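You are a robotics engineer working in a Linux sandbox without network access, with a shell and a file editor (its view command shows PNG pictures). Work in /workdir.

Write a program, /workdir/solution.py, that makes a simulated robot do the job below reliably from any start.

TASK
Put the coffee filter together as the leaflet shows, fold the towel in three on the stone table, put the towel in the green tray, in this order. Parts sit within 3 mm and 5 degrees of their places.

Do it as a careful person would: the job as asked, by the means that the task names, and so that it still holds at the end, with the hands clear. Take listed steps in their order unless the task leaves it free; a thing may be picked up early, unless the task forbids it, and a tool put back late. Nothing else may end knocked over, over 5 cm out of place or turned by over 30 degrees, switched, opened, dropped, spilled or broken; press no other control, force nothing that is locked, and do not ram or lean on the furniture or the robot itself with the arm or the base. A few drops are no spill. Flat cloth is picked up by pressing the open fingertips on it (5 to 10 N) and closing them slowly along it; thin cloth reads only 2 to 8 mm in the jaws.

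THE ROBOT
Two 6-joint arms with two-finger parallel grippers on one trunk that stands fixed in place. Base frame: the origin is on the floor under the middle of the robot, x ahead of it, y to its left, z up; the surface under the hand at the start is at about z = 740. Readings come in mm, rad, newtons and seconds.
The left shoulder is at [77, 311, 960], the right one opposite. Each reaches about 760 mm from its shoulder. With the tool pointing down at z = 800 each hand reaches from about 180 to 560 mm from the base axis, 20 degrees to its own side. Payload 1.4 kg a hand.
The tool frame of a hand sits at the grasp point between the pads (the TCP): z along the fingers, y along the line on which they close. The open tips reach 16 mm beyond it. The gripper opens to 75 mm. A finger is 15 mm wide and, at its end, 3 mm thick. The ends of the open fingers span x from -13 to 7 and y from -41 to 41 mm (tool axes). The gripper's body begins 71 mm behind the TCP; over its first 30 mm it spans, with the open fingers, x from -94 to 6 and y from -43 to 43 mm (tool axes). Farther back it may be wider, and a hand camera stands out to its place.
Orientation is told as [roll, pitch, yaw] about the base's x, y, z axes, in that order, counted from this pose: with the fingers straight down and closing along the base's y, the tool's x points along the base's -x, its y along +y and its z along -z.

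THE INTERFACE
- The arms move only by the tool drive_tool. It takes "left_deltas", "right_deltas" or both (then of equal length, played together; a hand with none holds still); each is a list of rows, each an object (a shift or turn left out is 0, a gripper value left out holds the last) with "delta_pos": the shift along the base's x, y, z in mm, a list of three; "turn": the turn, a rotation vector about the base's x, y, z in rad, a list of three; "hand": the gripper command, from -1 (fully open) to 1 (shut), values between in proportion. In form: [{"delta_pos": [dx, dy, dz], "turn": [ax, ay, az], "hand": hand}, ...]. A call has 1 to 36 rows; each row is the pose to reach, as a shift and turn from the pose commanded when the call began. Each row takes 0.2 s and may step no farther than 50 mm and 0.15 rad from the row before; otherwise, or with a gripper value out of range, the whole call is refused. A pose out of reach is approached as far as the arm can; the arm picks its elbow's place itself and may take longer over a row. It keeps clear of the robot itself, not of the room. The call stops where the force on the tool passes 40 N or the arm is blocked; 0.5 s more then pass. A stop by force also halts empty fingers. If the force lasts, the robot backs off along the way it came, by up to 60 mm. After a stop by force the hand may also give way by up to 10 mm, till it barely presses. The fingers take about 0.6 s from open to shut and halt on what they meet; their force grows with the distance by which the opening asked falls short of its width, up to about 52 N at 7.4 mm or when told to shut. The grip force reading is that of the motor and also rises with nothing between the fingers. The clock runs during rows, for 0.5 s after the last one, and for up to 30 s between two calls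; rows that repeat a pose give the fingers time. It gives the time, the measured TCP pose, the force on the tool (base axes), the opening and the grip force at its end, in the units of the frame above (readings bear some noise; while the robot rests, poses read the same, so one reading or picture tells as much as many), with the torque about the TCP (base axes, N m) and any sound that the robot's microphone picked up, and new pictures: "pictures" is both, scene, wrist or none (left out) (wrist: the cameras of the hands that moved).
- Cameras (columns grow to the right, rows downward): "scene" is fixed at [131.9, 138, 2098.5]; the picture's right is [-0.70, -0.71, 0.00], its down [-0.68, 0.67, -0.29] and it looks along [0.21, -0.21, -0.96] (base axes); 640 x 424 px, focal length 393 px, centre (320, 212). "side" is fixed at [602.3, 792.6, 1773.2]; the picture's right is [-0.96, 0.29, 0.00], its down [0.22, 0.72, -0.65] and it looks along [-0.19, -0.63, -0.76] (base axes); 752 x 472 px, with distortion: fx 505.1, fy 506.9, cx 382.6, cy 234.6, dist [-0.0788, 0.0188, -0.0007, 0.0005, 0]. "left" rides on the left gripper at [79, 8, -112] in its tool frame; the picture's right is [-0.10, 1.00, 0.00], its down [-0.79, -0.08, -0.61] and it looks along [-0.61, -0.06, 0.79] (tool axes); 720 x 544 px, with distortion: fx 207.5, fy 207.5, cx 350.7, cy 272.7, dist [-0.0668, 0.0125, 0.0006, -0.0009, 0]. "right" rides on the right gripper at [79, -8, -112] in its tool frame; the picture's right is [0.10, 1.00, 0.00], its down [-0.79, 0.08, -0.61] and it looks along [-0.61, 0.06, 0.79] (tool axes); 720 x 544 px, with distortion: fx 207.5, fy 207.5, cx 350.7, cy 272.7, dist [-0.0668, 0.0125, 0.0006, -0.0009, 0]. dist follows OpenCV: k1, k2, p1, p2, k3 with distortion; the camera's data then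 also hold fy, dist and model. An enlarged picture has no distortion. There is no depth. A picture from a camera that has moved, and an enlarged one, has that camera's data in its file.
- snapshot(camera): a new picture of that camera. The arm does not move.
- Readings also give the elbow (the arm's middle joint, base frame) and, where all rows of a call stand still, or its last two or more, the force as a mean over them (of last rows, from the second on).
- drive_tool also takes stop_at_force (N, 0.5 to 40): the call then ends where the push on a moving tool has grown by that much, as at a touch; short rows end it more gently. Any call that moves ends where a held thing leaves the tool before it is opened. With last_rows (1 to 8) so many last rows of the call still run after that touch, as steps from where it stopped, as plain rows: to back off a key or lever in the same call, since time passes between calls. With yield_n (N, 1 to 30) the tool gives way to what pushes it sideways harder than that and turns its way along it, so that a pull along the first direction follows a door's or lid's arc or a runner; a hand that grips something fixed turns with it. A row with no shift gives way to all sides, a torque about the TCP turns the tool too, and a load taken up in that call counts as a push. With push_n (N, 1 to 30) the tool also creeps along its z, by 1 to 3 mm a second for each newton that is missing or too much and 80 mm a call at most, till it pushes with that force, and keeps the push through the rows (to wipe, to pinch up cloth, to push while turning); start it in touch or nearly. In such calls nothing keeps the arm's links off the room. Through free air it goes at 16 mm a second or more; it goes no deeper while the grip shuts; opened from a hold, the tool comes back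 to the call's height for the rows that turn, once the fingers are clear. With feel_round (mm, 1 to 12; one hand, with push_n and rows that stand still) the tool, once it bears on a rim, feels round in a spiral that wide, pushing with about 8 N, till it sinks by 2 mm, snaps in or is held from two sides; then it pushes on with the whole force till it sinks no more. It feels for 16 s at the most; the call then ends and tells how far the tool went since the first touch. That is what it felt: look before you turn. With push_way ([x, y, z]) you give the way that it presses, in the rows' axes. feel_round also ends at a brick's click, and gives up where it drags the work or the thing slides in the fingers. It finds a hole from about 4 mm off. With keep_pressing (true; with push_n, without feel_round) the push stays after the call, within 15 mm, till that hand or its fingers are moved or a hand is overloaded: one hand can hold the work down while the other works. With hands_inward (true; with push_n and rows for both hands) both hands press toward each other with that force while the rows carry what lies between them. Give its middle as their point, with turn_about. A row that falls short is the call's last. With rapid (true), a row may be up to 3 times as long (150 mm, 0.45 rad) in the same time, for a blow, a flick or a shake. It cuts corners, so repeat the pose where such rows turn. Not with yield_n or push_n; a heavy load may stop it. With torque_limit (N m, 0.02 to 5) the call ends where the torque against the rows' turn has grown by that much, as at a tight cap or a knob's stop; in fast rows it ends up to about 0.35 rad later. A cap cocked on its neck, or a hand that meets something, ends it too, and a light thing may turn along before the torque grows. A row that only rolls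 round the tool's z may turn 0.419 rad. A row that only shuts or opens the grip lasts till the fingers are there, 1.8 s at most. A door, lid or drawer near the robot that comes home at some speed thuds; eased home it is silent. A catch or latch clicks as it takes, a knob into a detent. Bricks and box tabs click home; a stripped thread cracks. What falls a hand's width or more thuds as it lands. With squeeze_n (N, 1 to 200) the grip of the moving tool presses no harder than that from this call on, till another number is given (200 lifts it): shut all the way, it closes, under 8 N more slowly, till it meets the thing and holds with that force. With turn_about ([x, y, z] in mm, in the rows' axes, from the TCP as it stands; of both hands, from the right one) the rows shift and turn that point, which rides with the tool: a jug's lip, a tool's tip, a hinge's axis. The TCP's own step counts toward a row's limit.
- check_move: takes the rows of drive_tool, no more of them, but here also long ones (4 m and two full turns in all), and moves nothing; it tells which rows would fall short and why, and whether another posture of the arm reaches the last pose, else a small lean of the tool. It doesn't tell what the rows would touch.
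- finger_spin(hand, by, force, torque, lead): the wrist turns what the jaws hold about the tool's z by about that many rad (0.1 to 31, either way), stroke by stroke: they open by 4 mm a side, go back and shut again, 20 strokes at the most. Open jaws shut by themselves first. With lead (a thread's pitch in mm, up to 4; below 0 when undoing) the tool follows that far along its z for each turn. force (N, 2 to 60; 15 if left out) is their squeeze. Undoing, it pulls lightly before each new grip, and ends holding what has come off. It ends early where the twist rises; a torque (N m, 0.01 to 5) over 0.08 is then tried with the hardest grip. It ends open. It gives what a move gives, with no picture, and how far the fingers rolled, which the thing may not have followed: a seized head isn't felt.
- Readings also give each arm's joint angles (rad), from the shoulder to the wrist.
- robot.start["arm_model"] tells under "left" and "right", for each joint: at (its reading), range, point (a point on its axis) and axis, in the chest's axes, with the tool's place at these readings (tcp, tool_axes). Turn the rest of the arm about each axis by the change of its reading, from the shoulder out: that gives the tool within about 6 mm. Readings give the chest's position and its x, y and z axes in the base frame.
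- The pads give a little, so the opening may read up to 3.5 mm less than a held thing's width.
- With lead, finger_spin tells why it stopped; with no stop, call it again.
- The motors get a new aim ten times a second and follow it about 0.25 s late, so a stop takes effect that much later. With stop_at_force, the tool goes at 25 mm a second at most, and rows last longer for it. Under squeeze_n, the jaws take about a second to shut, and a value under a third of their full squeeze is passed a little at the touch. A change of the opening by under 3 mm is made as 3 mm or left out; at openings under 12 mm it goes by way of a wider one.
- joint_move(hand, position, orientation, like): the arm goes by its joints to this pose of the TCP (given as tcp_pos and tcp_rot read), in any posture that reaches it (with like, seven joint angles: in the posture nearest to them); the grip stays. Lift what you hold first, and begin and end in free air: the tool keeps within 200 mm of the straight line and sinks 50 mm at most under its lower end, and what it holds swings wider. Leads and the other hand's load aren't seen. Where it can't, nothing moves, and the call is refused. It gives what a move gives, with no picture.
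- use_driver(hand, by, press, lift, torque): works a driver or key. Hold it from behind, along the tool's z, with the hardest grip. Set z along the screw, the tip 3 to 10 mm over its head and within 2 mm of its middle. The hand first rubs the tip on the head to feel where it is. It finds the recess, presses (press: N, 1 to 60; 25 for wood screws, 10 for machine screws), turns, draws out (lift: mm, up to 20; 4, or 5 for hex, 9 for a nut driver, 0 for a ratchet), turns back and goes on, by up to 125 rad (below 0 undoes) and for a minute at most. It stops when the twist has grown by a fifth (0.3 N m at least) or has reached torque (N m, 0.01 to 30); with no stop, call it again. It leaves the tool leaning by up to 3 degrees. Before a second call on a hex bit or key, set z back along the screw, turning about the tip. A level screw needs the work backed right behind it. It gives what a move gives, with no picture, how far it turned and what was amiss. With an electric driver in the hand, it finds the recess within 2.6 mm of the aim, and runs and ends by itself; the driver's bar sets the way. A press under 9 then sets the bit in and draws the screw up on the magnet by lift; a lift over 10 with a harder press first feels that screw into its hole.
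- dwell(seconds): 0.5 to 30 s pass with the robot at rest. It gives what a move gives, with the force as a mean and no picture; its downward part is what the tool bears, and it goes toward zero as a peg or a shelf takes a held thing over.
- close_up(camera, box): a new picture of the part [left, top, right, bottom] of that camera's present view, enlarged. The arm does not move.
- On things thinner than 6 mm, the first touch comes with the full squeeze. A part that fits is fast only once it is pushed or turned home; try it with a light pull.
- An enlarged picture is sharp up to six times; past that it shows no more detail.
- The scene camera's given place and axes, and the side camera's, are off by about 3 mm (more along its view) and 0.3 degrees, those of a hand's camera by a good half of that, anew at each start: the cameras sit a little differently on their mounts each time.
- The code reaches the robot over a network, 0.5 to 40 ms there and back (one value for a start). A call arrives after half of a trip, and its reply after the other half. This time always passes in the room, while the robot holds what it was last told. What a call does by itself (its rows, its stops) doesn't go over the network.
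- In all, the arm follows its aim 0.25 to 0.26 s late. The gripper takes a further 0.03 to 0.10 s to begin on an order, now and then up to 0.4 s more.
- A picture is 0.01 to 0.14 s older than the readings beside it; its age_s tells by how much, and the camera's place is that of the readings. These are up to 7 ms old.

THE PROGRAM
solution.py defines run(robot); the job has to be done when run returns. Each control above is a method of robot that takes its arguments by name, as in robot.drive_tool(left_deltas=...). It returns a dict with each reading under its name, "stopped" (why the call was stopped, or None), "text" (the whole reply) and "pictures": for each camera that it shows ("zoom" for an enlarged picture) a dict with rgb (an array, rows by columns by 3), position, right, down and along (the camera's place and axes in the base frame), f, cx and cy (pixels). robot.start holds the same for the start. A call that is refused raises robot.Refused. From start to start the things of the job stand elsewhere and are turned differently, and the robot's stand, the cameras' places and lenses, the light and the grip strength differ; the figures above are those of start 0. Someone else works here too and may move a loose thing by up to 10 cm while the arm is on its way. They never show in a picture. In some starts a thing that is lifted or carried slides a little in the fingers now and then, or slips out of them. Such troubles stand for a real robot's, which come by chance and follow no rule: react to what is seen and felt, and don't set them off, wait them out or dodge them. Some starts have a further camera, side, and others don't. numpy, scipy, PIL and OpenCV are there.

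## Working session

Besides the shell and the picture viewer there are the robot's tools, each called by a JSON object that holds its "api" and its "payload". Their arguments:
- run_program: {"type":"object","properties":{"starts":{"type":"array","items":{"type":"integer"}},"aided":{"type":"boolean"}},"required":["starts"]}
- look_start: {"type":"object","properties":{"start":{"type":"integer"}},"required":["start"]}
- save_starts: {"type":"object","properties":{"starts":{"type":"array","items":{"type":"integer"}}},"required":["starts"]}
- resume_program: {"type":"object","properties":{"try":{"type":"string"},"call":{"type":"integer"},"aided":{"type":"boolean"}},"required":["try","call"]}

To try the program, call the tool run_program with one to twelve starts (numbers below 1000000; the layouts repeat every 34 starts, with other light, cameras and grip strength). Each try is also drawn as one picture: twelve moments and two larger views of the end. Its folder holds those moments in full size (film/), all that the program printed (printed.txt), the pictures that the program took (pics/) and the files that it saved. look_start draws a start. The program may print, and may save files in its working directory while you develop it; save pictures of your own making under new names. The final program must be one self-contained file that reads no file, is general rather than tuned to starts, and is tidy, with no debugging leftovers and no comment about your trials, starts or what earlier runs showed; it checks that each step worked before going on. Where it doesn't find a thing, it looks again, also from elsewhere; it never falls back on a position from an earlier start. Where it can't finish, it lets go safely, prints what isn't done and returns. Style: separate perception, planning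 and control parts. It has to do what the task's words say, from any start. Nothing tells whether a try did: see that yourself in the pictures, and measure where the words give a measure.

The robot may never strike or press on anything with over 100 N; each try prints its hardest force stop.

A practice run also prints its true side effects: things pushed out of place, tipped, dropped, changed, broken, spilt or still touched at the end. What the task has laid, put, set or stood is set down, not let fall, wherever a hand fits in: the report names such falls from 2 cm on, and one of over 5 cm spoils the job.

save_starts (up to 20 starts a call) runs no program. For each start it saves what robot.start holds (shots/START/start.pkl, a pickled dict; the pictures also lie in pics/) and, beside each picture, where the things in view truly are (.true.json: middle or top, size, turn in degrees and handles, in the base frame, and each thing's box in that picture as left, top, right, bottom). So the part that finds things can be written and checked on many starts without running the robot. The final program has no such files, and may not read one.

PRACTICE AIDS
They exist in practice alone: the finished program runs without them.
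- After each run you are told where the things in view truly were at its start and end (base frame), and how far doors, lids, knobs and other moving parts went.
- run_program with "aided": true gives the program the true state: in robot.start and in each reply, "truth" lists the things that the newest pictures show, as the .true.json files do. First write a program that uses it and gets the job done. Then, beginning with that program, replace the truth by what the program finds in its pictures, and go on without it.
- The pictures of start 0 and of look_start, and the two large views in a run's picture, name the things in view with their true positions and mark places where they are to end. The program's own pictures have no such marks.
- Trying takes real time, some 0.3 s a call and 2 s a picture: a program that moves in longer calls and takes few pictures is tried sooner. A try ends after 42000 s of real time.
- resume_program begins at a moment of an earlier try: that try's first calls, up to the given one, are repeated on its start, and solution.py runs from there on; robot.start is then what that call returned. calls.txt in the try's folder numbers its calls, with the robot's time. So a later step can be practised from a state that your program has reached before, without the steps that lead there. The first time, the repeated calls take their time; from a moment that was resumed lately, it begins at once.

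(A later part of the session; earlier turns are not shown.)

```bash
cd /workdir; cat src/g_control.py src/h_job.py src/f_plan.py
```

```text
# ======================================================================== control

class Arm:
    """One arm: its readings, its true pose and an estimate of the pose last commanded."""

    FRICTION = np.array([0.0015, 0.005, 0.003, 0.013, 0.011, 0.013])

    def __init__(self, side, start):
        self.side, self.sign = side, 1.0 if side == "left" else -1.0
        self.kinematics = Kinematics(start["arm_model"][side], start["chest position"], start["chest axes"])
        self.errors = ArmErrors(self.kinematics)
        self.lean, self.lead, self.unsure = np.zeros(6), np.zeros(6), True
        self.read(start)
        self.aim = self.pose

    def read(self, reply):
        self.joints = np.array(reply[self.side + "_joint angles"], float)[Kinematics.JOINTS]
        self.read_pose = (np.array(reply[self.side + "_tcp_pos"], float), attitude(*reply[self.side + "_tcp_rot"]))
        self.opening = float(reply[self.side + "_opening"])
        self.force = np.array(reply[self.side + "_contact_force"], float)

    @property
    def angles(self):
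        return self.joints + self.errors.shift(self.joints, self.lean)

    @property
    def pose(self):
        return self.kinematics.forward(self.angles)

    def reaches(self, position, axes, margin=0.08):
        """For each pose, whether all joints keep this margin to the ends of their ranges."""
        q = self.kinematics.inverse(position, axes) - self.errors.values[:6]
        low, high = self.kinematics.limits.T
        bent = q[..., 2] > self.kinematics.straight_elbow + 0.2 + 2.5 * margin
        return bent & np.all((q > low + margin) & (q < high - margin), axis=-1)

    def angles_for(self, position, axes):
        """The true joint angles for a pose, with the fingers leaning outward where only that reaches."""
        hinge = at(-left_of(heading(self.kinematics.bearing(position))), 0)
        choices = Rotation.from_rotvec(np.arange(0.0, 1.0, 0.02)[:, None] * hinge).as_matrix() @ axes
        good = self.reaches(position, choices, 0.0)
        if not good.any():
            raise Failure(f"the {self.side} hand cannot reach {np.round(position).tolist()}")
        return self.kinematics.inverse(position, choices[good.argmax()])

    def reading_for(self, angles, lean):
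        return angles - self.errors.shift(angles - self.errors.values[:6], lean)

    def least_tilt(self, point, yaw, own=np.zeros(3), margin=0.08):
        """The least outward tilt at which the tool's point own reaches each point; inf if none does."""
        tilts = np.arange(0.0, 1.55, 0.05)
        axes = attitude(0.0, -tilts, np.asarray(yaw)[..., None])
        good = self.reaches(np.asarray(point)[..., None, :] - axes @ own, axes, margin)
        return np.where(good.any(-1), tilts[good.argmax(-1)], np.inf)

    def commands(self, path, reversal):
        """Joint commands along a path, each led by the friction that the joint will meet."""
        q, lean, lead, plan = self.angles, self.lean, self.lead, []
        for position, axes, _ in path:
            goal = self.angles_for(position, axes)
            new_lean = np.clip(lean + (goal - q) / (0.001 + 0.15 * self.FRICTION), -1, 1)
            lead = lead + reversal * (new_lean - lean) * self.FRICTION
            q, lean = goal, new_lean
            plan.append((self.reading_for(goal, lean) + lead, lean))
        return plan

    def arrived(self, command, lean, moved, plain):
        """Update the friction estimate after a call that ended at this command."""
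        expected = lean * self.FRICTION
        surprise = command - self.joints - expected
        odd = not plain or np.any(abs(surprise) > 0.02 + self.FRICTION)
        self.lean = lean
        self.lead = expected if odd or self.unsure else expected + np.where(moved, 0.5, 1.0) * surprise
        self.unsure = odd


def line(start, position=None, axes=None, opening=None, step=40.0, count=None):
    """Waypoints (position, axes, opening) on the straight way from start."""
    position = start[0] if position is None else np.asarray(position, float)
    turn = np.zeros(3) if axes is None else rotvec(axes @ start[1].T)
    count = count or int(max(1, np.ceil(norm(position - start[0]) / step), np.ceil(norm(turn) / 0.12)))
    return [(start[0] + (position - start[0]) * i / count, rotation(turn * i / count) @ start[1], opening)
            for i in range(1, count + 1)]


def through(start, poses, step=40.0):
    """Waypoints from start through poses given as (position, axes) or (position, axes, opening)."""
    path = []
    for pose in poses:
        path += line(path[-1] if path else start, *pose, step=step)
    return path


def stretched(path, count):
    """The same path in count waypoints."""
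    poses = []
    for u in np.linspace(0, len(path) - 1, count + 1)[1:]:
        (p0, r0, _), (p1, r1, opening) = path[int(u)], path[int(np.ceil(u))]
        poses.append((p0 + (p1 - p0) * (u % 1), rotation(rotvec(r1 @ r0.T) * (u % 1)) @ r0, opening))
    return poses


class Rig:
    """The robot's arms and cameras, in true poses."""

    def __init__(self, robot):
        self.robot = robot
        self.arms = {side: Arm(side, robot.start) for side in SIDES}
        self.scene_error = np.zeros(6)
        self.lenses = {name: View(robot.start["pictures"][name]) for name in SIDES + ("scene",)}
        for side, arm in self.arms.items():
            position, axes = arm.read_pose
            self.lenses[side] = self.lenses[side].moved(axes.T, -axes.T @ position)
        self.stopped, self.cut_short, self.still = None, False, True

    def take(self, reply):
        for arm in self.arms.values():
            arm.read(reply)
        self.cut_short = bool(reply["stopped"]) or "stopped in row" in reply["text"]
        self.stopped, self.still = reply["stopped"], False

    def rest(self):
        """Let the arms come to rest, so that a picture fits the readings."""
        if not self.still:
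            self.take(self.robot.dwell(seconds=0.5))
            self.still = True

    @staticmethod
    def rows(arm, commands, openings):
        p0, r0 = arm.kinematics.forward(arm.joints + arm.lead)
        rows = []
        for command, opening in zip(commands, openings):
            position, axes = arm.kinematics.forward(command)
            rows.append({"delta_pos": (position - p0).tolist(), "turn": rotvec(axes @ r0.T).tolist()})
            if opening is not None:
                rows[-1]["hand"] = float(np.clip(1 - 2 * opening / FULL_OPENING, -1, 1))
        return rows

    def schedule(self, paths, reversal):
        """For each arm (command, lean, opening) per row, with steps that are too long divided."""
        count = max(len(path) for path in paths.values())
        plans, parts = {}, np.ones(count, int)
        for side, path in paths.items():
            arm = self.arms[side]
            path = path + path[-1:] * (count - len(path))
            plans[side] = [(arm.joints + arm.lead, arm.lean, None)] + [
                (command, lean, point[2]) for (command, lean), point in zip(arm.commands(path, reversal), path)]
            poses = [arm.kinematics.forward(entry[0]) for entry in plans[side]]
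            for i, ((p0, r0), (p1, r1)) in enumerate(zip(poses, poses[1:])):
                size = max(norm(p1 - p0) / 49, norm(rotvec(r1 @ r0.T)) / 0.147)
                parts[i] = max(parts[i], 1 if size < 1 else np.ceil(1.2 * size))
        return {side: [(a[0] + (b[0] - a[0]) * (k + 1) / n, b[1], b[2])
                       for a, b, n in zip(plan, plan[1:], parts) for k in range(n)] for side, plan in plans.items()}

    def play(self, paths, reversal=1.0, **options):
        """Move the hands along their paths together; tells whether they got to the ends."""
        plans = self.schedule(paths, reversal)
        count, whole = len(next(iter(plans.values()))), True
        size = int(np.ceil(count / np.ceil(count / 36)))
        for first in range(0, count, size):
            chunks = {side: plan[first:first + size] for side, plan in plans.items()}
            before = {side: self.arms[side].joints for side in chunks}
            rows = {side + "_deltas": self.rows(self.arms[side], [c[0] for c in chunk], [c[2] for c in chunk])
                    for side, chunk in chunks.items()}
            self.take(self.robot.drive_tool(**rows, **options))
            for side, chunk in chunks.items():
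                arm = self.arms[side]
                gaps = [norm(entry[0] - arm.joints) for entry in chunk]
                short = self.cut_short or norm(arm.kinematics.forward(chunk[-1][0])[0] - arm.read_pose[0]) > 25
                command, lean, _ = chunk[int(np.argmin(gaps))] if short else chunk[-1]
                arm.arrived(command, lean, abs(arm.joints - before[side]) > 0.003, not short)
                whole &= not short
            if not whole:
                break
        for side, path in paths.items():
            self.arms[side].aim = path[-1][:2] if whole else self.arms[side].pose
        return whole

    def move(self, side, position=None, axes=None, opening=None, step=40.0, **options):
        return self.play({side: line(self.arms[side].aim, position, axes, opening, step)}, **options)

    def move_all(self, poses, step=40.0, **options):
        """Take several hands through their poses, in step with each other from pose to pose."""
        paths = {side: [] for side in poses}
        for goals in zip(*poses.values()):
            starts = {side: paths[side][-1] if paths[side] else self.arms[side].aim for side in poses}
            count = max(len(line(starts[side], *goal, step=step)) for side, goal in zip(poses, goals))
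            for side, goal in zip(poses, goals):
                paths[side] += line(starts[side], *goal, count=count)
        return self.play(paths, **options)

    def settle(self, poses, tolerance=1.5, tries=3):
        """Work off what friction has left between the hands and their poses."""
        for _ in range(tries):
            paths = {}
            for side, (position, axes) in poses.items():
                p, r = self.arms[side].pose
                if norm(p - position) > tolerance or norm(rotvec(r @ axes.T)) > 0.012 * tolerance:
                    self.arms[side].unsure = True
                    self.arms[side].lead = self.arms[side].lean * Arm.FRICTION
                    paths[side] = line((p, r), position, axes, step=15.0)
            if not paths:
                break
            self.play(paths, reversal=0.75)

    def shift(self, side, way, **options):
        """Move a hand by this much from where it truly is, without turning it."""
        start = self.arms[side].pose
        return self.play({side: line(start, start[0] + way, step=10.0)}, **options)

    def nudge(self, side, own, goal, tolerance, tries=4):
        """Bring the tool's point own to the goal with the three stiff joints alone."""
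        arm = self.arms[side]
        for attempt in range(tries):
            self.rest()
            position, axes, points, hinges = arm.kinematics.chain(arm.angles)
            point = position + axes @ own
            if norm((goal - point) * [1, 1, 0.6]) < tolerance:
                break
            step = np.linalg.solve(np.cross(hinges[:3], point - points[:3]).T, goal - point)
            self.play({side: [(*arm.kinematics.forward(arm.angles + np.r_[step, 0, 0, 0]), None)]},
                      reversal=0.7 if attempt == 0 else 0.35)

    def stand(self, openings, shifts=None, **options):
        """Work the fingers through these openings (None holds), with no step of the arms but these small shifts."""
        rows = {side + "_deltas": [{} if w is None else {"hand": float(np.clip(1 - 2 * w / FULL_OPENING, -1, 1))}
                                   for w in widths] for side, widths in openings.items()}
        for side in shifts or ():
            for row, shift in zip(rows[side + "_deltas"], shifts[side]):
                row["delta_pos"] = shift.tolist()
        self.take(self.robot.drive_tool(**rows, **options))
        if "push_n" in options:
            for side in openings:
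                arm = self.arms[side]
                arm.aim, arm.unsure = arm.pose, True

    def is_clear(self, paths):
        """Whether the robot itself finds these paths free and in reach."""
        rows = {}
        for side, path in paths.items():
            arm = self.arms[side]
            commands = [command for command, _ in arm.commands(path[::-1][::1 + len(path) // 36][::-1], 0.0)]
            rows[side + "_deltas"] = self.rows(arm, commands, [None] * len(commands))
        return "short" not in self.robot.check_move(**rows)["text"]

    def true_view(self, camera, view):
        if camera == "scene":
            return correct_scene(view, self.scene_error)
        arm = self.arms[camera]
        return arm.errors.correct(view, arm.joints, arm.lean)

    def lens(self, camera):
        """A camera as it now truly stands, without a new picture."""
        if camera == "scene":
            return self.true_view(camera, self.lenses[camera])
        position, axes = self.arms[camera].read_pose
        return self.true_view(camera, self.lenses[camera].moved(axes, position))

    def raw_picture(self, camera):
        self.rest()
        return View(self.robot.snapshot(camera=camera)["pictures"][camera])

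    def picture(self, camera):
        return self.true_view(camera, self.raw_picture(camera))

    def close_up(self, camera, points):
        """An enlarged picture that holds these points, as far as the camera sees them."""
        self.rest()
        lens = self.lens(camera)
        pixels = np.clip(lens.project(points), 0, lens.size)
        low, high = pixels.min(0), pixels.max(0)
        half = lens.size * np.clip(np.max((high - low) / lens.size), 1 / 6, 0.95) / 2
        middle = np.clip((low + high) / 2, half, lens.size - half)
        box = [int(round(v)) for v in np.r_[middle - half, middle + half]]
        return self.true_view(camera, View(self.robot.close_up(camera=camera, box=box)["pictures"]["zoom"]))


def around(point, radius):
    """Points that bound a ball."""
    return np.asarray(point, float) + radius * np.r_[np.eye(3), -np.eye(3)]


# ======================================================================== the job: common steps

SAFE_Z = TRAVEL_Z + FINGERTIP[2]


class Bench:
    """The rig and what is known of the table."""

    def __init__(self, rig):
        self.rig = rig
        self.table, self.slabs, self.posts, self.table_colours = None, {}, [], {}

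    @property
    def room(self):
        return Room(self.table, self.slab("tray"), self.slab("board"), self.posts)

    def slab(self, name):
        return Rect(self.slabs[name][:2], self.slabs[name][2], *SLABS[name][0])

    def find_again(self, view):
        """Follow the tray and the board to where a scene picture shows them; tells whether one has moved."""
        moved = False
        for name in SLABS:
            place = find_slab(view, name)
            if place is not None and self.slab(name).distance(Rect(place[:2], place[2], *SLABS[name][0]).corners()).max() > 5:
                self.slabs[name], moved = place, True
        return moved

    def rest_pose(self, side):
        arm = self.rig.arms[side]
        return at(arm.kinematics.base + [115, 30 * arm.sign], 1030), attitude(0.0, -0.35, 0.0)

    def way_up(self, side):
        """A pose straight above the hand, clear of all that stands on the table."""
        arm = self.rig.arms[side]
        position, axes = arm.aim
        if position[2] >= SAFE_Z:
            return position, axes
        return np.array([max(position[0], 270.0), position[1], SAFE_Z]), axes

    def park(self, sides=SIDES):
        """Draw the hands back over the platform, out of the scene camera's view of the table."""
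        sides = [side for side in sides if norm(self.rig.arms[side].aim[0] - self.rest_pose(side)[0]) > 20]
        if sides:
            self.rig.move_all({side: [self.way_up(side), self.rest_pose(side)] for side in sides}, step=46.0)

    def survey_poses(self, side):
        """Varied hand poses from which the camera sees the tray and the board."""
        arm = self.rig.arms[side]
        middle = np.mean([place[:2] for place in self.slabs.values()], axis=0)
        bearing = np.clip(arm.kinematics.bearing(middle), -0.85, 0.85)
        poses = []
        for swing, reach, z, tilt, turn in ((0.0, 290, 960, 0.05, 0.35), (-0.45, 330, 885, 0.0, -0.3),
                                            (-0.4, 420, 900, 0.0, 0.6), (-0.15, 510, 930, 0.4, 0.9),
                                            (0.1, 490, 940, 0.35, -0.1), (0.15, 400, 885, -0.1, -0.4),
                                            (0.1, 340, 900, 0.0, 0.8)):
            direction = bearing - arm.sign * swing
            position = at(arm.kinematics.base + reach * heading(direction), z)
            position[0] = max(position[0], 280.0)
            yaw = direction + arm.sign * turn
            tilt = max(tilt, arm.least_tilt(position, yaw, margin=0.15))
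            if tilt < 1.0:
                poses.append((position, attitude(0.0, -tilt, yaw)))
        return poses

    def calibrate(self):
        """Find the tray and the board, and with them the errors of the arms and the scene camera."""
        rig = self.rig
        self.park()
        scene = rig.raw_picture("scene")
        self.slabs = {name: find_slab(scene, name) for name in SLABS}
        shots = []
        for side in SIDES:
            arm = rig.arms[side]
            for pose in self.survey_poses(side):
                rig.move(side, *pose, step=46.0)
                view = rig.raw_picture(side)
                shots.append((view, side, arm.joints, arm.lean))
            self.table_colours[side] = np.median([table_colour(shot[0]) for shot in shots if shot[1] == side], axis=0)
            self.park([side])
        self.table_colours["scene"] = table_colour(scene)
        errors, rig.scene_error, self.slabs, misfit = calibrate(
            {side: arm.kinematics for side, arm in rig.arms.items()}, [scene], shots, self.slabs)
        for side, arm in rig.arms.items():
            arm.errors = errors[side]
            arm.aim = arm.pose
        self.table = table_frame(self.slab("tray"), self.slab("board"))
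        return misfit, scene, shots


# ======================================================================== planning: ways for the hands

CAMERA = np.array([79.0, 0.0, -112.0])
HAND_BALLS = np.array([(-3, 0, 5), (-25, 0, -30), (-42, 0, -114), CAMERA, (-44, 0, -150), (-44, 0, -200),
                       (-44, 0, -240)], float)
BALL_RADII = np.array([30, 35, 65, 28, 42, 45, 45, 40, 40, 40, 40, 42], float)
TRAVEL_Z = 935.0


def arm_balls(arm, position, axes):
    """The middles of the balls that cover the hand, its camera and the forearm."""
    hand = position[..., None, :] + np.swapaxes(axes @ HAND_BALLS.T, -1, -2)
    return np.concatenate([hand, arm.kinematics.forearm(position, axes)], axis=-2)


def behind_arms(arms, eye, xy):
    """Which points on the table the arms hide from an eye."""
    rays = at(xy, TABLE_Z) - eye
    rays /= np.linalg.norm(rays, axis=-1, keepdims=True)
    hidden = np.zeros(rays.shape[:-1], bool)
    for arm in arms:
        for ball, radius in zip(arm_balls(arm, *arm.pose) - eye, BALL_RADII):
            hidden |= rays @ ball > np.sqrt(ball @ ball - radius ** 2)
    return hidden


def outside(*excesses):
    """The distance from a box, given by how far a point lies beyond each of its faces."""
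    excess = np.array(np.broadcast_arrays(*excesses))
    return np.linalg.norm(np.maximum(excess, 0), axis=0) + np.minimum(excess.max(axis=0), 0)


def table_frame(tray, board):
    """The part of the table that may be used. The tray and the board stand side by side along its front edge."""
    frame = Rect((tray.middle + board.middle) / 2, angle_of(board.middle - tray.middle) - np.pi / 2, 0, 0)
    return Rect(frame.point(65, 0), frame.angle, 500, norm(board.middle - tray.middle) + 500)


class Room:
    """The space on and over the table. Posts are what stands up from it: x, y, radius and top."""

    def __init__(self, table, tray, board, posts):
        self.table, self.tray, self.board, self.posts = table, tray, board, list(posts)

    def floor_space(self, xy):
        """How far points on the table are from its bounds and from all that stands on it."""
        return np.min([-self.table.distance(xy), self.tray.distance(xy), self.board.distance(xy),
                       self.post_space(xy)], axis=0)

    def post_space(self, xy):
        return np.min([np.linalg.norm(xy[..., :2] - post[:2], axis=-1) - post[2] for post in self.posts], axis=0)

    def ball_space(self, arm, balls):
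        """The least gap between an arm's balls and the table, leaflet, walls, own stand and posts."""
        x, y, z = np.moveaxis(balls, -1, 0)
        along, across = np.moveaxis(self.table.local(balls), -1, 0)
        gaps = [z - TABLE_Z + 1000 * (np.arange(len(BALL_RADII)) < 2), 470 - along, outside(265 - along, z - 1020),
                across + self.table.width / 2 + 15, outside(x - 150, abs(y) - 420, z - 850)]
        for px, py, radius, top in self.posts + [(*arm.kinematics.base, 62.0, 1000.0)]:
            gaps.append(outside(np.hypot(x - px, y - py) - radius, z - top))
        return np.min(np.min(gaps, axis=0) - BALL_RADII, axis=-1)


def stance(xy, z, yaw, roll=0.0):
    """Where the fingertips are, and how the hand is turned and rolled; its tilt is left to the planner."""
    return np.array([xy[0], xy[1], z, yaw, roll], float)


class Route:
    """Tool poses that take the fingertips of one or both hands, in step, through their stances.

    lack is the most by which a pose falls short of room or reach. With an endless step only the
    stances themselves are judged.
    """

    TILTS = np.arange(-0.5, 1.31, 0.05)
    MARGIN = 14.0

    def __init__(self, room, arms, ways, step=45.0, best_tilt=0.1):
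        self.room, self.arms, self.best_tilt = room, arms, best_tilt
        rows, first_tilts = {}, {}
        for side in ways:
            position, axes = arms[side].aim
            roll, pitch, yaw = Rotation.from_matrix(axes * [-1, 1, -1]).as_euler("xyz")
            rows[side], first_tilts[side] = [np.r_[position + axes @ FINGERTIP, yaw, roll]], -pitch
        for goals, size in zip(zip(*ways.values()), np.broadcast_to(step, len(next(iter(ways.values()))))):
            moves = [goal - rows[side][-1] for side, goal in zip(ways, goals)]
            count = int(np.ceil(max(max(norm(move[:3]) / size, 375 * norm(move[3:]) / size, 0.5) for move in moves)))
            for side, move in zip(ways, moves):
                rows[side] += [rows[side][-1] + move * (i + 1) / count for i in range(count)]
        self.poses, self.tilts, self.lack = {}, {}, 0.0
        for side in ways:
            self.choose_tilts(side, np.array(rows[side][1:]), first_tilts[side], 1000 / np.max(step))
        left, right = (arm_balls(arms[side], *self.poses.get(side, arms[side].aim)) for side in SIDES)
        gaps = np.linalg.norm(left[..., None, :] - right[..., None, :, :], axis=-1) - BALL_RADII - BALL_RADII[:, None]
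        self.arm_gap = np.nanmin(gaps)
        self.lack = max(self.lack, self.MARGIN + 3 - self.arm_gap)

    def choose_tilts(self, side, stances, first, stiffness):
        """The smoothest outward tilts near the best one with which the arm reaches the stances and keeps clear."""
        arm = self.arms[side]
        axes = attitude(stances[:, 4:], -self.TILTS, stances[:, 3:4])
        positions = stances[:, None, :3] - axes @ FINGERTIP
        lack = np.nan_to_num(np.maximum(self.MARGIN - self.room.ball_space(arm, arm_balls(arm, positions, axes)), 0))
        lack += 3.0 * ~arm.reaches(positions, axes) + 100.0 * ~arm.reaches(positions, axes, 0.0)
        change = stiffness * (self.TILTS[:, None] - self.TILTS) ** 2
        total, links = stiffness * (self.TILTS - first) ** 2, []
        for cost in 10 * lack + abs(self.TILTS - self.best_tilt):
            links.append(np.argmin(total + change, axis=1))
            total = np.min(total + change, axis=1) + cost
        chosen = [int(total.argmin())]
        for link in links[:0:-1]:
            chosen.insert(0, link[chosen[0]])
        index = np.arange(len(stances)), np.array(chosen)
        self.poses[side], self.tilts[side] = (positions[index], axes[index]), self.TILTS[chosen]
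        self.lack = max(self.lack, float(lack[index].max()))

    def paths(self, openings=None):
        return {side: [(p, r, openings and openings[side]) for p, r in zip(*poses)]
                for side, poses in self.poses.items()}
```

```bash
cd /workdir; cat dev/tw.py dev/e20.py dev/e21.py dev/e19.py dev/harness.py dev/lg.sh dev/tops.sh
```

```text
exec(open('/workdir/dev/vis.py').read())
DEV={}
def posts_from_truth(B):
    T=B.rig.robot.truth; B.posts=[(*(np.array(T[n]['centre'])+toff(B))[:2],32.,895. if 'cup' in n else 825.) for n in T if 'filter' in n and 'board' not in n and 'leaflet' not in n]
def tcorners(J): return np.array(J.rig.robot.truth['towel']['own_corners'])+toff(J.bench)
def put(im,txt): cv2.putText(im,txt,(4,432),0,.8,(0,0,0),4); cv2.putText(im,txt,(4,432),0,.8,(255,255,255),2)
_look=TowelJob.look
def dev_look(self,camera,*a,**k):
    c=_look(self,camera,*a,**k); spy=self.rig.robot; v=self.rig.true_view(camera,View(spy.last['pictures']['zoom'])); t=spy.truth['towel']; C=tcorners(self); tag=sys._getframe(1).f_code.co_name.replace('from_','')[:4]+str(self.folds)
    im,P0=draw_cloth(c,v,''); f=441/len(im); im=cv2.resize(im,(441,441)); P=lambda p:tuple(int(a*f) for a in P0(p))
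    put(im,'%d #%d %s o%.2f'%(start_no(),spy.n,tag,t['lies_open']))
    for i,p in enumerate(C): cv2.putText(im,str(i),P(p),0,.7,(255,0,255),2)
    TowelJob.im=(im,P,'top_%03d.png'%spy.n); cv2.imwrite(TowelJob.im[2],im[...,::-1])
    print('LOOK #%d'%spy.n,tag,np.c_[self.planner.lane.local(C),C[:,2]-740].astype(int).tolist(),[int(norm(C[i]-C[i-1])) for i in range(4)],t['lies_open'],t['top_z'],'hems',[(int(h.frame.width),int(h.stripe.length),int(h.stripe.bend),int(h.overhang)) for h in c.hems],{k:v for k,v in t.items() if k not in('name','centre','corners','own_corners','lies_open','top_z','box')} or '')
    pickle.dump((v,t,self.bench.slabs,toff(self.bench),c.grid.origin,c.grid.count,self.bench.table_colours[camera],self.planner.lane,tag),open('look_%03d.pkl'%spy.n,'wb'))
    return c
TowelJob.look=dev_look
_pinch=ClothHands.pinch
def dev_pinch(self,pinches):
    if hasattr(TowelJob,'im'):
        im,P,f=TowelJob.im
        for h,p in pinches.items():
            d=left_of(heading(p.yaw))*p.width/2; cv2.line(im,P(p.xy-d),P(p.xy+d),(0,0,0),3); cv2.putText(im,h[0].upper(),P(p.xy+d),0,.8,(0,0,0),2)
        cv2.imwrite(f,im[...,::-1])
    held=_pinch(self,pinches)
    for h,p in pinches.items():
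        print('PINCH #%d'%self.rig.robot.n,h,'flat' if p.edge.flat else 'end' if p.edge.striped else 'tip','V%s b%d w%d'%(getattr(p.edge,'v','-'),p.edge.breadth,p.width),'op',self.arms[h].opening,'tilt %.2f'%np.arccos(-self.arms[h].aim[1][2,2]),'err',np.r_[(self.tip(h)[:2]-p.xy-p.sweep)@np.c_[heading(p.yaw),left_of(heading(p.yaw))],self.tip(h)[2]-740])
        if DEV.get('shots') and p.edge.flat: shot(self.bench,self,h,'',45)
    return held
ClothHands.pinch=dev_pinch
def side_top(J,tag,P=None,rad=330):
    B=J.bench; B.rig.rest(); side_view(B.rig.robot,at(J.planner.lane.point(-90,0),930) if P is None else P,rad); im=B.rig.robot.last['pictures']['zoom']['rgb']; w=im.shape[1]; im=cv2.resize(im[:,w//2-236:w//2+236],(441,441))
    im=np.clip(im*1.3,0,255).astype(np.uint8); put(im,'%d #%d %s'%(start_no(),B.rig.robot.n,tag)); cv2.imwrite('top_%03d.png'%B.rig.robot.n,im[...,::-1])
def holds(J):
    C=tcorners(J); return {h:(int(np.linalg.norm(C-J.hands.tip(h),axis=1).argmin()),int(np.linalg.norm(C-J.hands.tip(h),axis=1).min()),J.rig.arms[h].opening) for h in J.hands.holding(SIDES)}
_hl=hang_length
def hang_length(view,tip,table):
    L=_hl(view,tip,table); J=DEV['J']; C=tcorners(J); print('HANG #%d est %d true %d'%(J.rig.robot.n,L,tip[2]-C[:,2].min()),holds(J))
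    pickle.dump((view,tip,table,C),open('hang_%03d.pkl'%J.rig.robot.n,'wb')); return L
_spread=TowelJob.stretch
def dev_spread(self):
    a=self.span; DEV['T']=[]; s=_spread(self); self.rig.picture('scene'); print('SPREAD #%d'%self.rig.robot.n,int(a),int(self.span),holds(self),DEV['T'][-2:],'hang',int(self.hands.tip('left')[2]-tcorners(self)[:,2].min()),'of',int(self.hands.tip('left')[2]-740)); return s
TowelJob.stretch=dev_spread
_ten=ClothHands.tension
def dev_ten(self):
    t=_ten(self); DEV['T'].append((int(self.span()),round(float(t),1))); return t
ClothHands.tension=dev_ten
_press=ClothHands.press
def dev_press(self,w,sh,sq):
    if sq>20: print('STIFF',{h:self.arms[h].opening for h in w})
    _press(self,w,sh,sq)
ClothHands.press=dev_press
_pd=TowelJob.put_down
def dev_pd(self):
    import traceback; e=sys.exc_info(); spy=self.rig.robot
    print('TROUBLE #%d'%spy.n,e[1],'>'.join(f.name for f in traceback.extract_tb(e[2]) if 'dev_' not in f.name))
    self.rig.robot=None; pickle.dump(self,open('trouble_%03d.pkl'%spy.n,'wb')); self.rig.robot=spy; _pd(self)
TowelJob.put_down=dev_pd
_sv=TowelJob.survey
def dev_sv(self):
    self.bench.park()
    if self.folds: checkpoint(self,self.rig,'f%d_%d'%(self.folds,self.rig.robot.n+1))
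    if self.rig.robot.t>DEV.get('limit',1e9): raise SystemError('time')
    return _sv(self)
TowelJob.survey=dev_sv
_pi=Pinch.__init__
def dev_pi(self,edge,*a):
    if DEV.get('variants') and edge.flat:
        if not hasattr(edge,'v'): edge.v=DEV['rng'].integers(len(DEV['variants']))
        self.GAP,self.BITE,self.ROLL,self.SWEEP=DEV['variants'][edge.v]
    _pi(self,edge,*a)
Pinch.__init__=dev_pi
for _n in ('from_one_hand','from_both_hands'):
    def _w(f):
        def dev_g(J):
            if J.rig.robot.t>DEV.get('limit',1e9)+60: raise SystemError('time')
            return f(J)
        return dev_g
    setattr(TowelJob,_n,_w(getattr(TowelJob,_n)))
def first_only(self,hem):
    DEV['n1']=DEV.get('n1',0)+1; return DEV['n1']>start_no()%3
Cloth.has_first_fold=first_only
def is_folded(self):
    DEV['n2']=DEV.get('n2',0)+1
    if DEV['n2']>1: raise SystemError('done')
    return True
Cloth.is_folded=is_folded
def run(robot):
    B=begin(robot); F=FD['J']=FilterJob(B)
    try: F.run()
    except Failure as e: print('FILTERFAIL',e); B.park(); B.rig.picture('scene'); posts_from_truth(B)
    note(F,'END'); B.park(); checkpoint(B,B.rig,'filter'); DEV['limit']=B.rig.robot.t+300
    DEV['rng']=np.random.default_rng(start_no()); DEV['variants']=[(8,36,.07,1),(8,44,.06,1),(5,48,.06,0),(8,44,.02,1)]
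    J=DEV['J']=TowelJob(B); J.run()
def wake(robot,run,name='filter'):
    B=restore(robot,run,name); B=getattr(B,'bench',B); rig=B.rig
    for a in rig.arms.values(): a.read(robot.start); a.aim=a.pose; a.unsure=True
    rig.still=False; return B
def run(robot):
    B=wake(robot,'029'); rig=B.rig; H=ClothHands(B); h='left'; w0=rig.arms[h].opening
    def sh(tag):
        shot(B,H,h,tag,45); print(tag,H.tip(h),np.degrees(Rotation.from_matrix(rig.arms[h].pose[1]*[-1,1,-1]).as_euler('xyz')),rig.arms[h].force)
    sh('above'); sshot(B,H.tip(h),50,'above')
    for w in (w0,40,30,20,10,0):
        rig.stand({h:[w]*2},push_n=7.0,push_way=[0,0,-1],squeeze_n=15.,keep_pressing=True); sh('w%d'%w)
    sshot(B,H.tip(h),50,'shut')
def technique(J,k):
    P,H,span=J.planner,J.hands,J.span; D=hang_depth(span); low=TABLE_Z+max(D-270,50)
    def ways(places):
        for near,aside,back in itertools.product((NEAR,NEAR+30,NEAR+60),(0,-30,30,-60),(0,40,80,120)): yield P.abreast([(a,aside,z,span) for a,z in places(near,back)])
    def fast(places):
        w=P.first_fit(ways(places),np.inf); H.carry({h:w[h][:1] for h in SIDES}); H.carry({h:w[h][1:] for h in SIDES},np.inf,rapid=True); return int(P.lane.local(w['left'][0][:2])[0])
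    top=TABLE_Z+D+20
    def slope(a,z,near,n): return [(a+(near-a)*u,z+(low-z)*u) for u in np.arange(1,n+1)/n]
    if k=='slow': J.go(P.lays(span))
    if k=='fast': return fast(lambda near,b:[(130-b,top)]+slope(130-b,top,near,4))
    if k=='fling': return fast(lambda near,b:[(-130,top),(-40-b/4,top+10),(50-b/2,top+15)]+slope(50-b/2,top+15,near,4))
    if k=='shake':
        along,aside=P.lane.local(H.tip('left')/2+H.tip('right')/2)
        H.carry(P.abreast([(along+a,aside,top+20,span) for a in (70,-40,70,-40,70,-40,0,0,0,0,0,0)]),np.inf,rapid=True); J.go(P.lays(span))
def dev_lay(J):
    K=['slow','fast','fling','shake']; rng=DEV['rng']; order=list(rng.permutation(K)) if J.span<280 else list(rng.permutation(K[:3]))[:2]
    for i,k in enumerate(order):
        if i and not J.stretch(): return False
        r=technique(J,k)
        if not J.both_hold(): print('LAY',k,'slip'); return False
        c=J.look('scene',J.planner.lane.point(-90,0),260.); im,P,f=TowelJob.im; cv2.putText(im,k,(300,25),0,.9,(255,255,0),2); cv2.imwrite(f,im[...,::-1])
        C=tcorners(J); L=J.planner.lane.local(C); far=np.argsort(-L[:,0])[:2]
        print('LAY #%d'%J.rig.robot.n,k,r,'span %d'%J.span,'open',J.rig.robot.truth['towel']['lies_open'],'far',L[far,0].astype(int),'edge %d'%norm(C[far[0]]-C[far[1]]),'hem',[int(h.frame.width) for h in c.hems if h is J.planner.far_hem(c)],'corners',len(c.corners))
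    J.lays=2; return True
TowelJob.lay=dev_lay
def stop(self,hem): raise SystemError('done')
Cloth.has_first_fold=stop
def run(robot):
    B=begin(robot); B.rig.picture('scene'); posts_from_truth(B); DEV['limit']=B.rig.robot.t+200; DEV['rng']=np.random.default_rng(start_no()); DEV['roll']=(.05,.08,.11)[start_no()%3]
    J=DEV['J']=TowelJob(B); J.run()


# ---- development harness
import os, sys, time, pickle
np.set_printoptions(precision=1,suppress=True,linewidth=170)
def start_no(): return int(os.getcwd().split('_start')[1].split('_')[0])
def _register():
    import types
    m=types.ModuleType(__name__); m.__dict__.update(globals()); sys.modules[__name__]=m
class Spy:
    def __init__(s,robot):
        _register()
        s.r=robot; s.start=robot.start; s.Refused=robot.Refused; s.n=0; s.t0=time.time(); s.t=0
        s.truth={t['name']:t for t in robot.start.get('truth',[])}
        sys.stdout=open('log.txt','w',buffering=1)
    def __getattr__(s,name):
        if name.startswith('__'): raise AttributeError(name)
        def call(**kw):
            r=getattr(s.r,name)(**kw); s.n+=1; s.last=r; s.t=r.get('time_s',s.t)
            for t in r.get('truth',[]): s.truth[t['name']]=t
            notes=[l for l in r.get('text','').split('\n') if not l.startswith(('time_s','left_','right_','chest','left joints allow','right joints allow','taken','every row')) and 'of its own' not in l and l.strip()]
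            if name=='drive_tool':
                print('#%d t=%.0f/%.0f'%(s.n,s.t,time.time()-s.t0),*['%s[%d] %s F%s op %s'%(h[0],len(kw[h+'_deltas']),r[h+'_tcp_pos'],r[h+'_contact_force'],r[h+'_opening']) for h in SIDES if h+'_deltas' in kw],{k:v for k,v in kw.items() if 'deltas' not in k} or '',*[n[:220] for n in notes])
            elif notes and name!='dwell': print('#%d'%s.n,name,*[n[:220] for n in notes])
            return r
        return call
def checkpoint(obj,rig,name):
    spy=rig.robot; rig.stand({'left':[None]}); rig.robot=None
    pickle.dump((obj,spy.n,spy.truth),open('ck_%s.pkl'%name,'wb')); rig.robot=spy; print('CHECKPOINT',name,spy.n)
def restore(robot,run,name):
    _register()
    obj,n,truth=pickle.load(open('/workdir/runs/%s_start%d/ck_%s.pkl'%(run,start_no(),name),'rb'))
    spy=Spy(robot); spy.n=n; spy.truth=truth; obj.rig.robot=spy; return obj
def side_view(spy,P,rad):
    if not hasattr(Spy,'sv'): Spy.sv=View(spy.start['pictures']['side'] if 'side' in spy.start.get('pictures',{}) else spy.snapshot(camera='side')['pictures']['side'])
    v=Spy.sv; u=v.project(np.array(P,float)); h=v.size*np.clip(2*rad*v.focal[0]/norm(v.position-P)/v.size[1],1/6,.95)/2; u=np.clip(u,h,v.size-h)
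    spy.close_up(camera='side',box=[int(a) for a in np.r_[u-h,u+h]])
#!/bin/bash
# lg.sh RUN pattern [starts]
cd /workdir; r=$1; p=$2; shift; shift
for d in $(ls -d runs/${r}_start* | sort -V); do s=${d##*start}; if [ $# -gt 0 ] && [[ ! " $* " =~ " $s " ]]; then continue; fi; echo "== $s"; grep -E "$p" $d/log.txt | cut -c1-${W:-130}; grep -A40 "^EXC" $d/log.txt | grep -E '^  File|Failure|Error' | sed 's/.*, in //' | tr '\n' '>' | cut -c1-220; done
#!/bin/bash
# tops.sh RUN cols width : one row of top views per start
cd /workdir; python3 - "$@" <<'P'
import sys,glob,cv2,numpy as np
run,cols,W=sys.argv[1],int(sys.argv[2]),int(sys.argv[3]); rows=[]; sel=sys.argv[4:]
for d in sorted(glob.glob(f'runs/{run}_start*')):
    if sel and d.split('start')[1] not in sel: continue
    ims=[cv2.resize(cv2.imread(f),(W,W),interpolation=cv2.INTER_AREA) for f in sorted(glob.glob(d+'/top_*.png'))]
    if not ims: continue
    ims+=[ims[0]*0]*(-len(ims)%cols); rows+=[np.hstack(ims[i:i+cols]) for i in range(0,len(ims),cols)]
cv2.imwrite('dev/m.png',np.vstack(rows))
P
```

```bash
cd /workdir; ls runs/028_start0 | head -20; W=110 dev/lg.sh 029 'SPREAD' | awk '{ $2=""; print }' | sed 's/np.float64//g; s/\[(.*)\]//' | cut -c1-100 | head -70; grep -h SPREAD runs/029_start*/log.txt | sed 's/{.*hang/hang/' | awk '{print $4,$6,$8}' | sort -n | tr '\n' ';'
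```

```text
cal.pkl
calls.txt
ck_cal.pkl
ck_f1_205.pkl
film
film.png
hang_059.pkl
hang_073.pkl
hang_119.pkl
log.txt
look_052.pkl
look_066.pkl
look_077.pkl
look_091.pkl
look_099.pkl
look_100.pkl
look_123.pkl
look_137.pkl
look_146.pkl
look_147.pkl
== 
SPREAD  370 373 {'left': (3, 42, 3.9), 'right': (1, 18, 9.4)}  hang 212 of 281
SPREAD  195 227 {'left': (0, 20, 2.6), 'right': (1, 23, 9.6)}  hang 366 of 410
run>run>run>from_table>is_folded>  DEV['n2']>1: raise SystemError('done')>SystemError: done>
== 
SPREAD  195 195 {'left': (3, 16, 2.8), 'right': (2, 26, 5.3)}  hang 169 of 407
SPREAD  195 195 {'left': (3, 16, 2.8), 'right': (2, 26, 5.3)}  hang 178 of 404
SPREAD  290 290 {'left': (0, 92, 2.8), 'right': (2, 42, 3.1)}  hang 263 of 346
SPREAD  290 290 {'left': (0, 91, 2.8), 'right': (2, 41, 3.1)}  hang 262 of 344
SPREAD  195 290 {'left': (0, 94, 2.8), 'right': (1, 1, 2.5)}  hang 299 of 406
SPREAD  290 289 {'left': (0, 96, 2.8), 'right': (1, 1, 2.5)}  hang 290 of 344
SPREAD  304 331 {'left': (3, 11, 3.7), 'right': (1, 24, 2.8)}  hang 98 of 331
run>run>run>dev_g>  J.rig.robot.t>DEV.get('limit',1e9)+60: raise SystemError('time')>SystemError: ti
== 
SPREAD  319 382 {'left': (2, 71, 3.1), 'right': (0, 13, 2.7)}  hang 132 of 317
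SPREAD  195 362 {'left': (3, 24, 1.9), 'right': (0, 12, 2.5)}  hang 201 of 405
SPREAD  195 366 {'left': (2, 14, 2.1), 'right': (0, 12, 2.5)}  hang 62 of 404
SPREAD  370 427 {'left': (2, 15, 2.1), 'right': (0, 24, 2.3)}  hang 188 of 281
SPREAD  370 418 {'left': (2, 20, 2.7), 'right': (0, 59, 2.9)}  hang 181 of 279
SPREAD  195 244 {'left': (2, 19, 2.5), 'right': (3, 26, 1.5)}  hang 351 of 406
run>run>run>from_table>dev_sv>  self.rig.robot.t>DEV.get('limit',1e9): raise SystemError('time')>Sys
== 
SPREAD  370 421 {'left': (0, 9, 2.7), 'right': (2, 14, 2.7)}  hang 192 of 281
SPREAD  195 214 {'left': (3, 19, 2.7), 'right': (2, 12, 2.7)}  hang 345 of 406
SPREAD  214 214 {'left': (3, 19, 2.7), 'right': (2, 12, 2.7)}  hang 346 of 404
SPREAD  362 411 {'left': (3, 19, 2.7), 'right': (1, 15, 3.0)}  hang 193 of 287
SPREAD  195 231 {'left': (3, 19, 2.7), 'right': (2, 41, 2.7)}  hang 347 of 407
run>run>run>from_table>dev_sv>  self.rig.robot.t>DEV.get('limit',1e9): raise SystemError('time')>Sys
== 
SPREAD  359 332 {'left': (2, 78, 3.4), 'right': (1, 44, 3.1)}  hang 124 of 283
SPREAD  195 436 {'left': (3, 18, 1.4), 'right': (1, 32, 2.7)}  hang 169 of 405
SPREAD  370 426 {'left': (3, 15, 1.4), 'right': (1, 26, 3.7)}  hang 193 of 281
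SPREAD  195 214 {'left': (0, 32, 2.0), 'right': (1, 27, 3.7)}  hang 315 of 406
SPREAD  214 213 {'left': (0, 31, 2.0), 'right': (1, 27, 3.7)}  hang 316 of 405
run>run>run>from_table>dev_sv>  self.rig.robot.t>DEV.get('limit',1e9): raise SystemError('time')>Sys
== 
run>run>run>from_table>dev_sv>survey>  Failure("the towel is not to be seen")><run_path>.Failure: th
== 
SPREAD  347 349 {'left': (2, 56, 1.8), 'right': (1, 29, 3.4)}  hang 179 of 296
SPREAD  293 341 {'left': (3, 35, 2.9), 'right': (1, 4, 3.1)}  hang 215 of 340
SPREAD  370 427 {'left': (2, 27, 2.6), 'right': (0, 22, 2.1)}  hang 179 of 282
SPREAD  370 368 {'left': (2, 44, 3.6), 'right': (0, 21, 2.9)}  hang 181 of 280
run>run>run>dev_g>  J.rig.robot.t>DEV.get('limit',1e9)+60: raise SystemError('time')>SystemError: ti
== 
SPREAD  344 345 {'left': (0, 50, 2.6), 'right': (2, 31, 3.6)}  hang 181 of 297
SPREAD  195 195 {'left': (3, 21, 2.9), 'right': (2, 29, 4.2)}  hang 332 of 403
SPREAD  195 195 {'left': (3, 23, 2.7), 'right': (2, 28, 3.6)}  hang 326 of 409
SPREAD  195 415 {'left': (0, 13, 2.0), 'right': (2, 28, 3.6)}  hang 164 of 406
SPREAD  195 217 {'left': (0, 11, 2.0), 'right': (1, 17, 2.5)}  hang 372 of 406
SPREAD  195 216 {'left': (3, 12, 2.6), 'right': (2, 12, 2.5)}  hang 352 of 405
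run>run>run>from_table>dev_sv>  self.rig.robot.t>DEV.get('limit',1e9): raise SystemError('time')>Sys
== 
SPREAD  195 391 {'left': (3, 30, 2.3), 'right': (1, 26, 2.0)}  hang 213 of 404
SPREAD  195 259 {'left': (0, 17, 2.3), 'right': (1, 40, 2.7)}  hang 351 of 407
SPREAD  313 315 {'left': (3, 38, 3.5), 'right': (1, 40, 2.7)}  hang 186 of 322
SPREAD  344 373 {'left': (3, 23, 2.3), 'right': (1, 31, 3.1)}  hang 216 of 297
SPREAD  370 424 {'left': (0, 16, 2.3), 'right': (2, 14, 2.7)}  hang 180 of 281
SPREAD  195 218 {'left': (3, 26, 2.3), 'right': (2, 14, 2.7)}  hang 353 of 406
SPREAD  218 218 {'left': (3, 27, 2.3), 'right': (2, 13, 2.7)}  hang 357 of 407
SPREAD  195 382 {'left': (3, 25, 2.3), 'right': (0, 88, 2.0)}  hang 193 of 405
run>run>run>dev_g>  J.rig.robot.t>DEV.get('limit',1e9)+60: raise SystemError('time')>SystemError: ti
== 
SPREAD  361 386 {'left': (0, 13, 4.2), 'right': (2, 25, 2.0)}  hang 208 of 285
SPREAD  323 350 {'left': (2, 28, 4.1), 'right': (0, 4, 3.7)}  hang 157 of 315
SPREAD  195 358 {'left': (3, 7, 1.8), 'right': (0, 4, 3.6)}  hang 243 of 406
SPREAD  195 433 {'left': (2, 16, 2.2), 'right': (0, 4, 3.8)}  hang 154 of 404
SPREAD  195 236 {'left': (2, 14, 2.2), 'right': (1, 81, 2.6)}  hang 200 of 405
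SPREAD  236 236 {'left': (2, 14, 2.0), 'right': (1, 80, 2.6)}  hang 204 of 403
run>run>run>dev_g>  J.rig.robot.t>DEV.get('limit',1e9)+60: raise SystemError('time')>SystemError: ti
== 
195 169 407;195 178 404;195 326 409;195 332 403;197 335 409;198 332 406;205 349 407;207 348 408;213 316 405;214 315 406;214 345 406;214 346 404;216 352 405;217 372 406;218 353 406;218 357 407;227 366 410;231 347 407;236 200 405;236 204 403;244 351 406;259 351 407;283 156 348;284 171 324;289 290 344;290 262 344;290 263 346;290 299 406;315 186 322;328 164 407;331 98 331;332 124 283;336 177 318;341 215 340;345 181 297;349 179 296;350 157 315;357 180 408;358 243 406;362 201 405;366 62 404;368 181 280;373 212 281;373 216 297;382 132 317;382 193 405;386 208 285;391 213 404;402 162 308;411 193 287;415 164 406;418 181 279;420 170 298;421 192 281;424 180 281;426 193 281;427 179 282;427 188 281;433 154 404;436 169 405;
```

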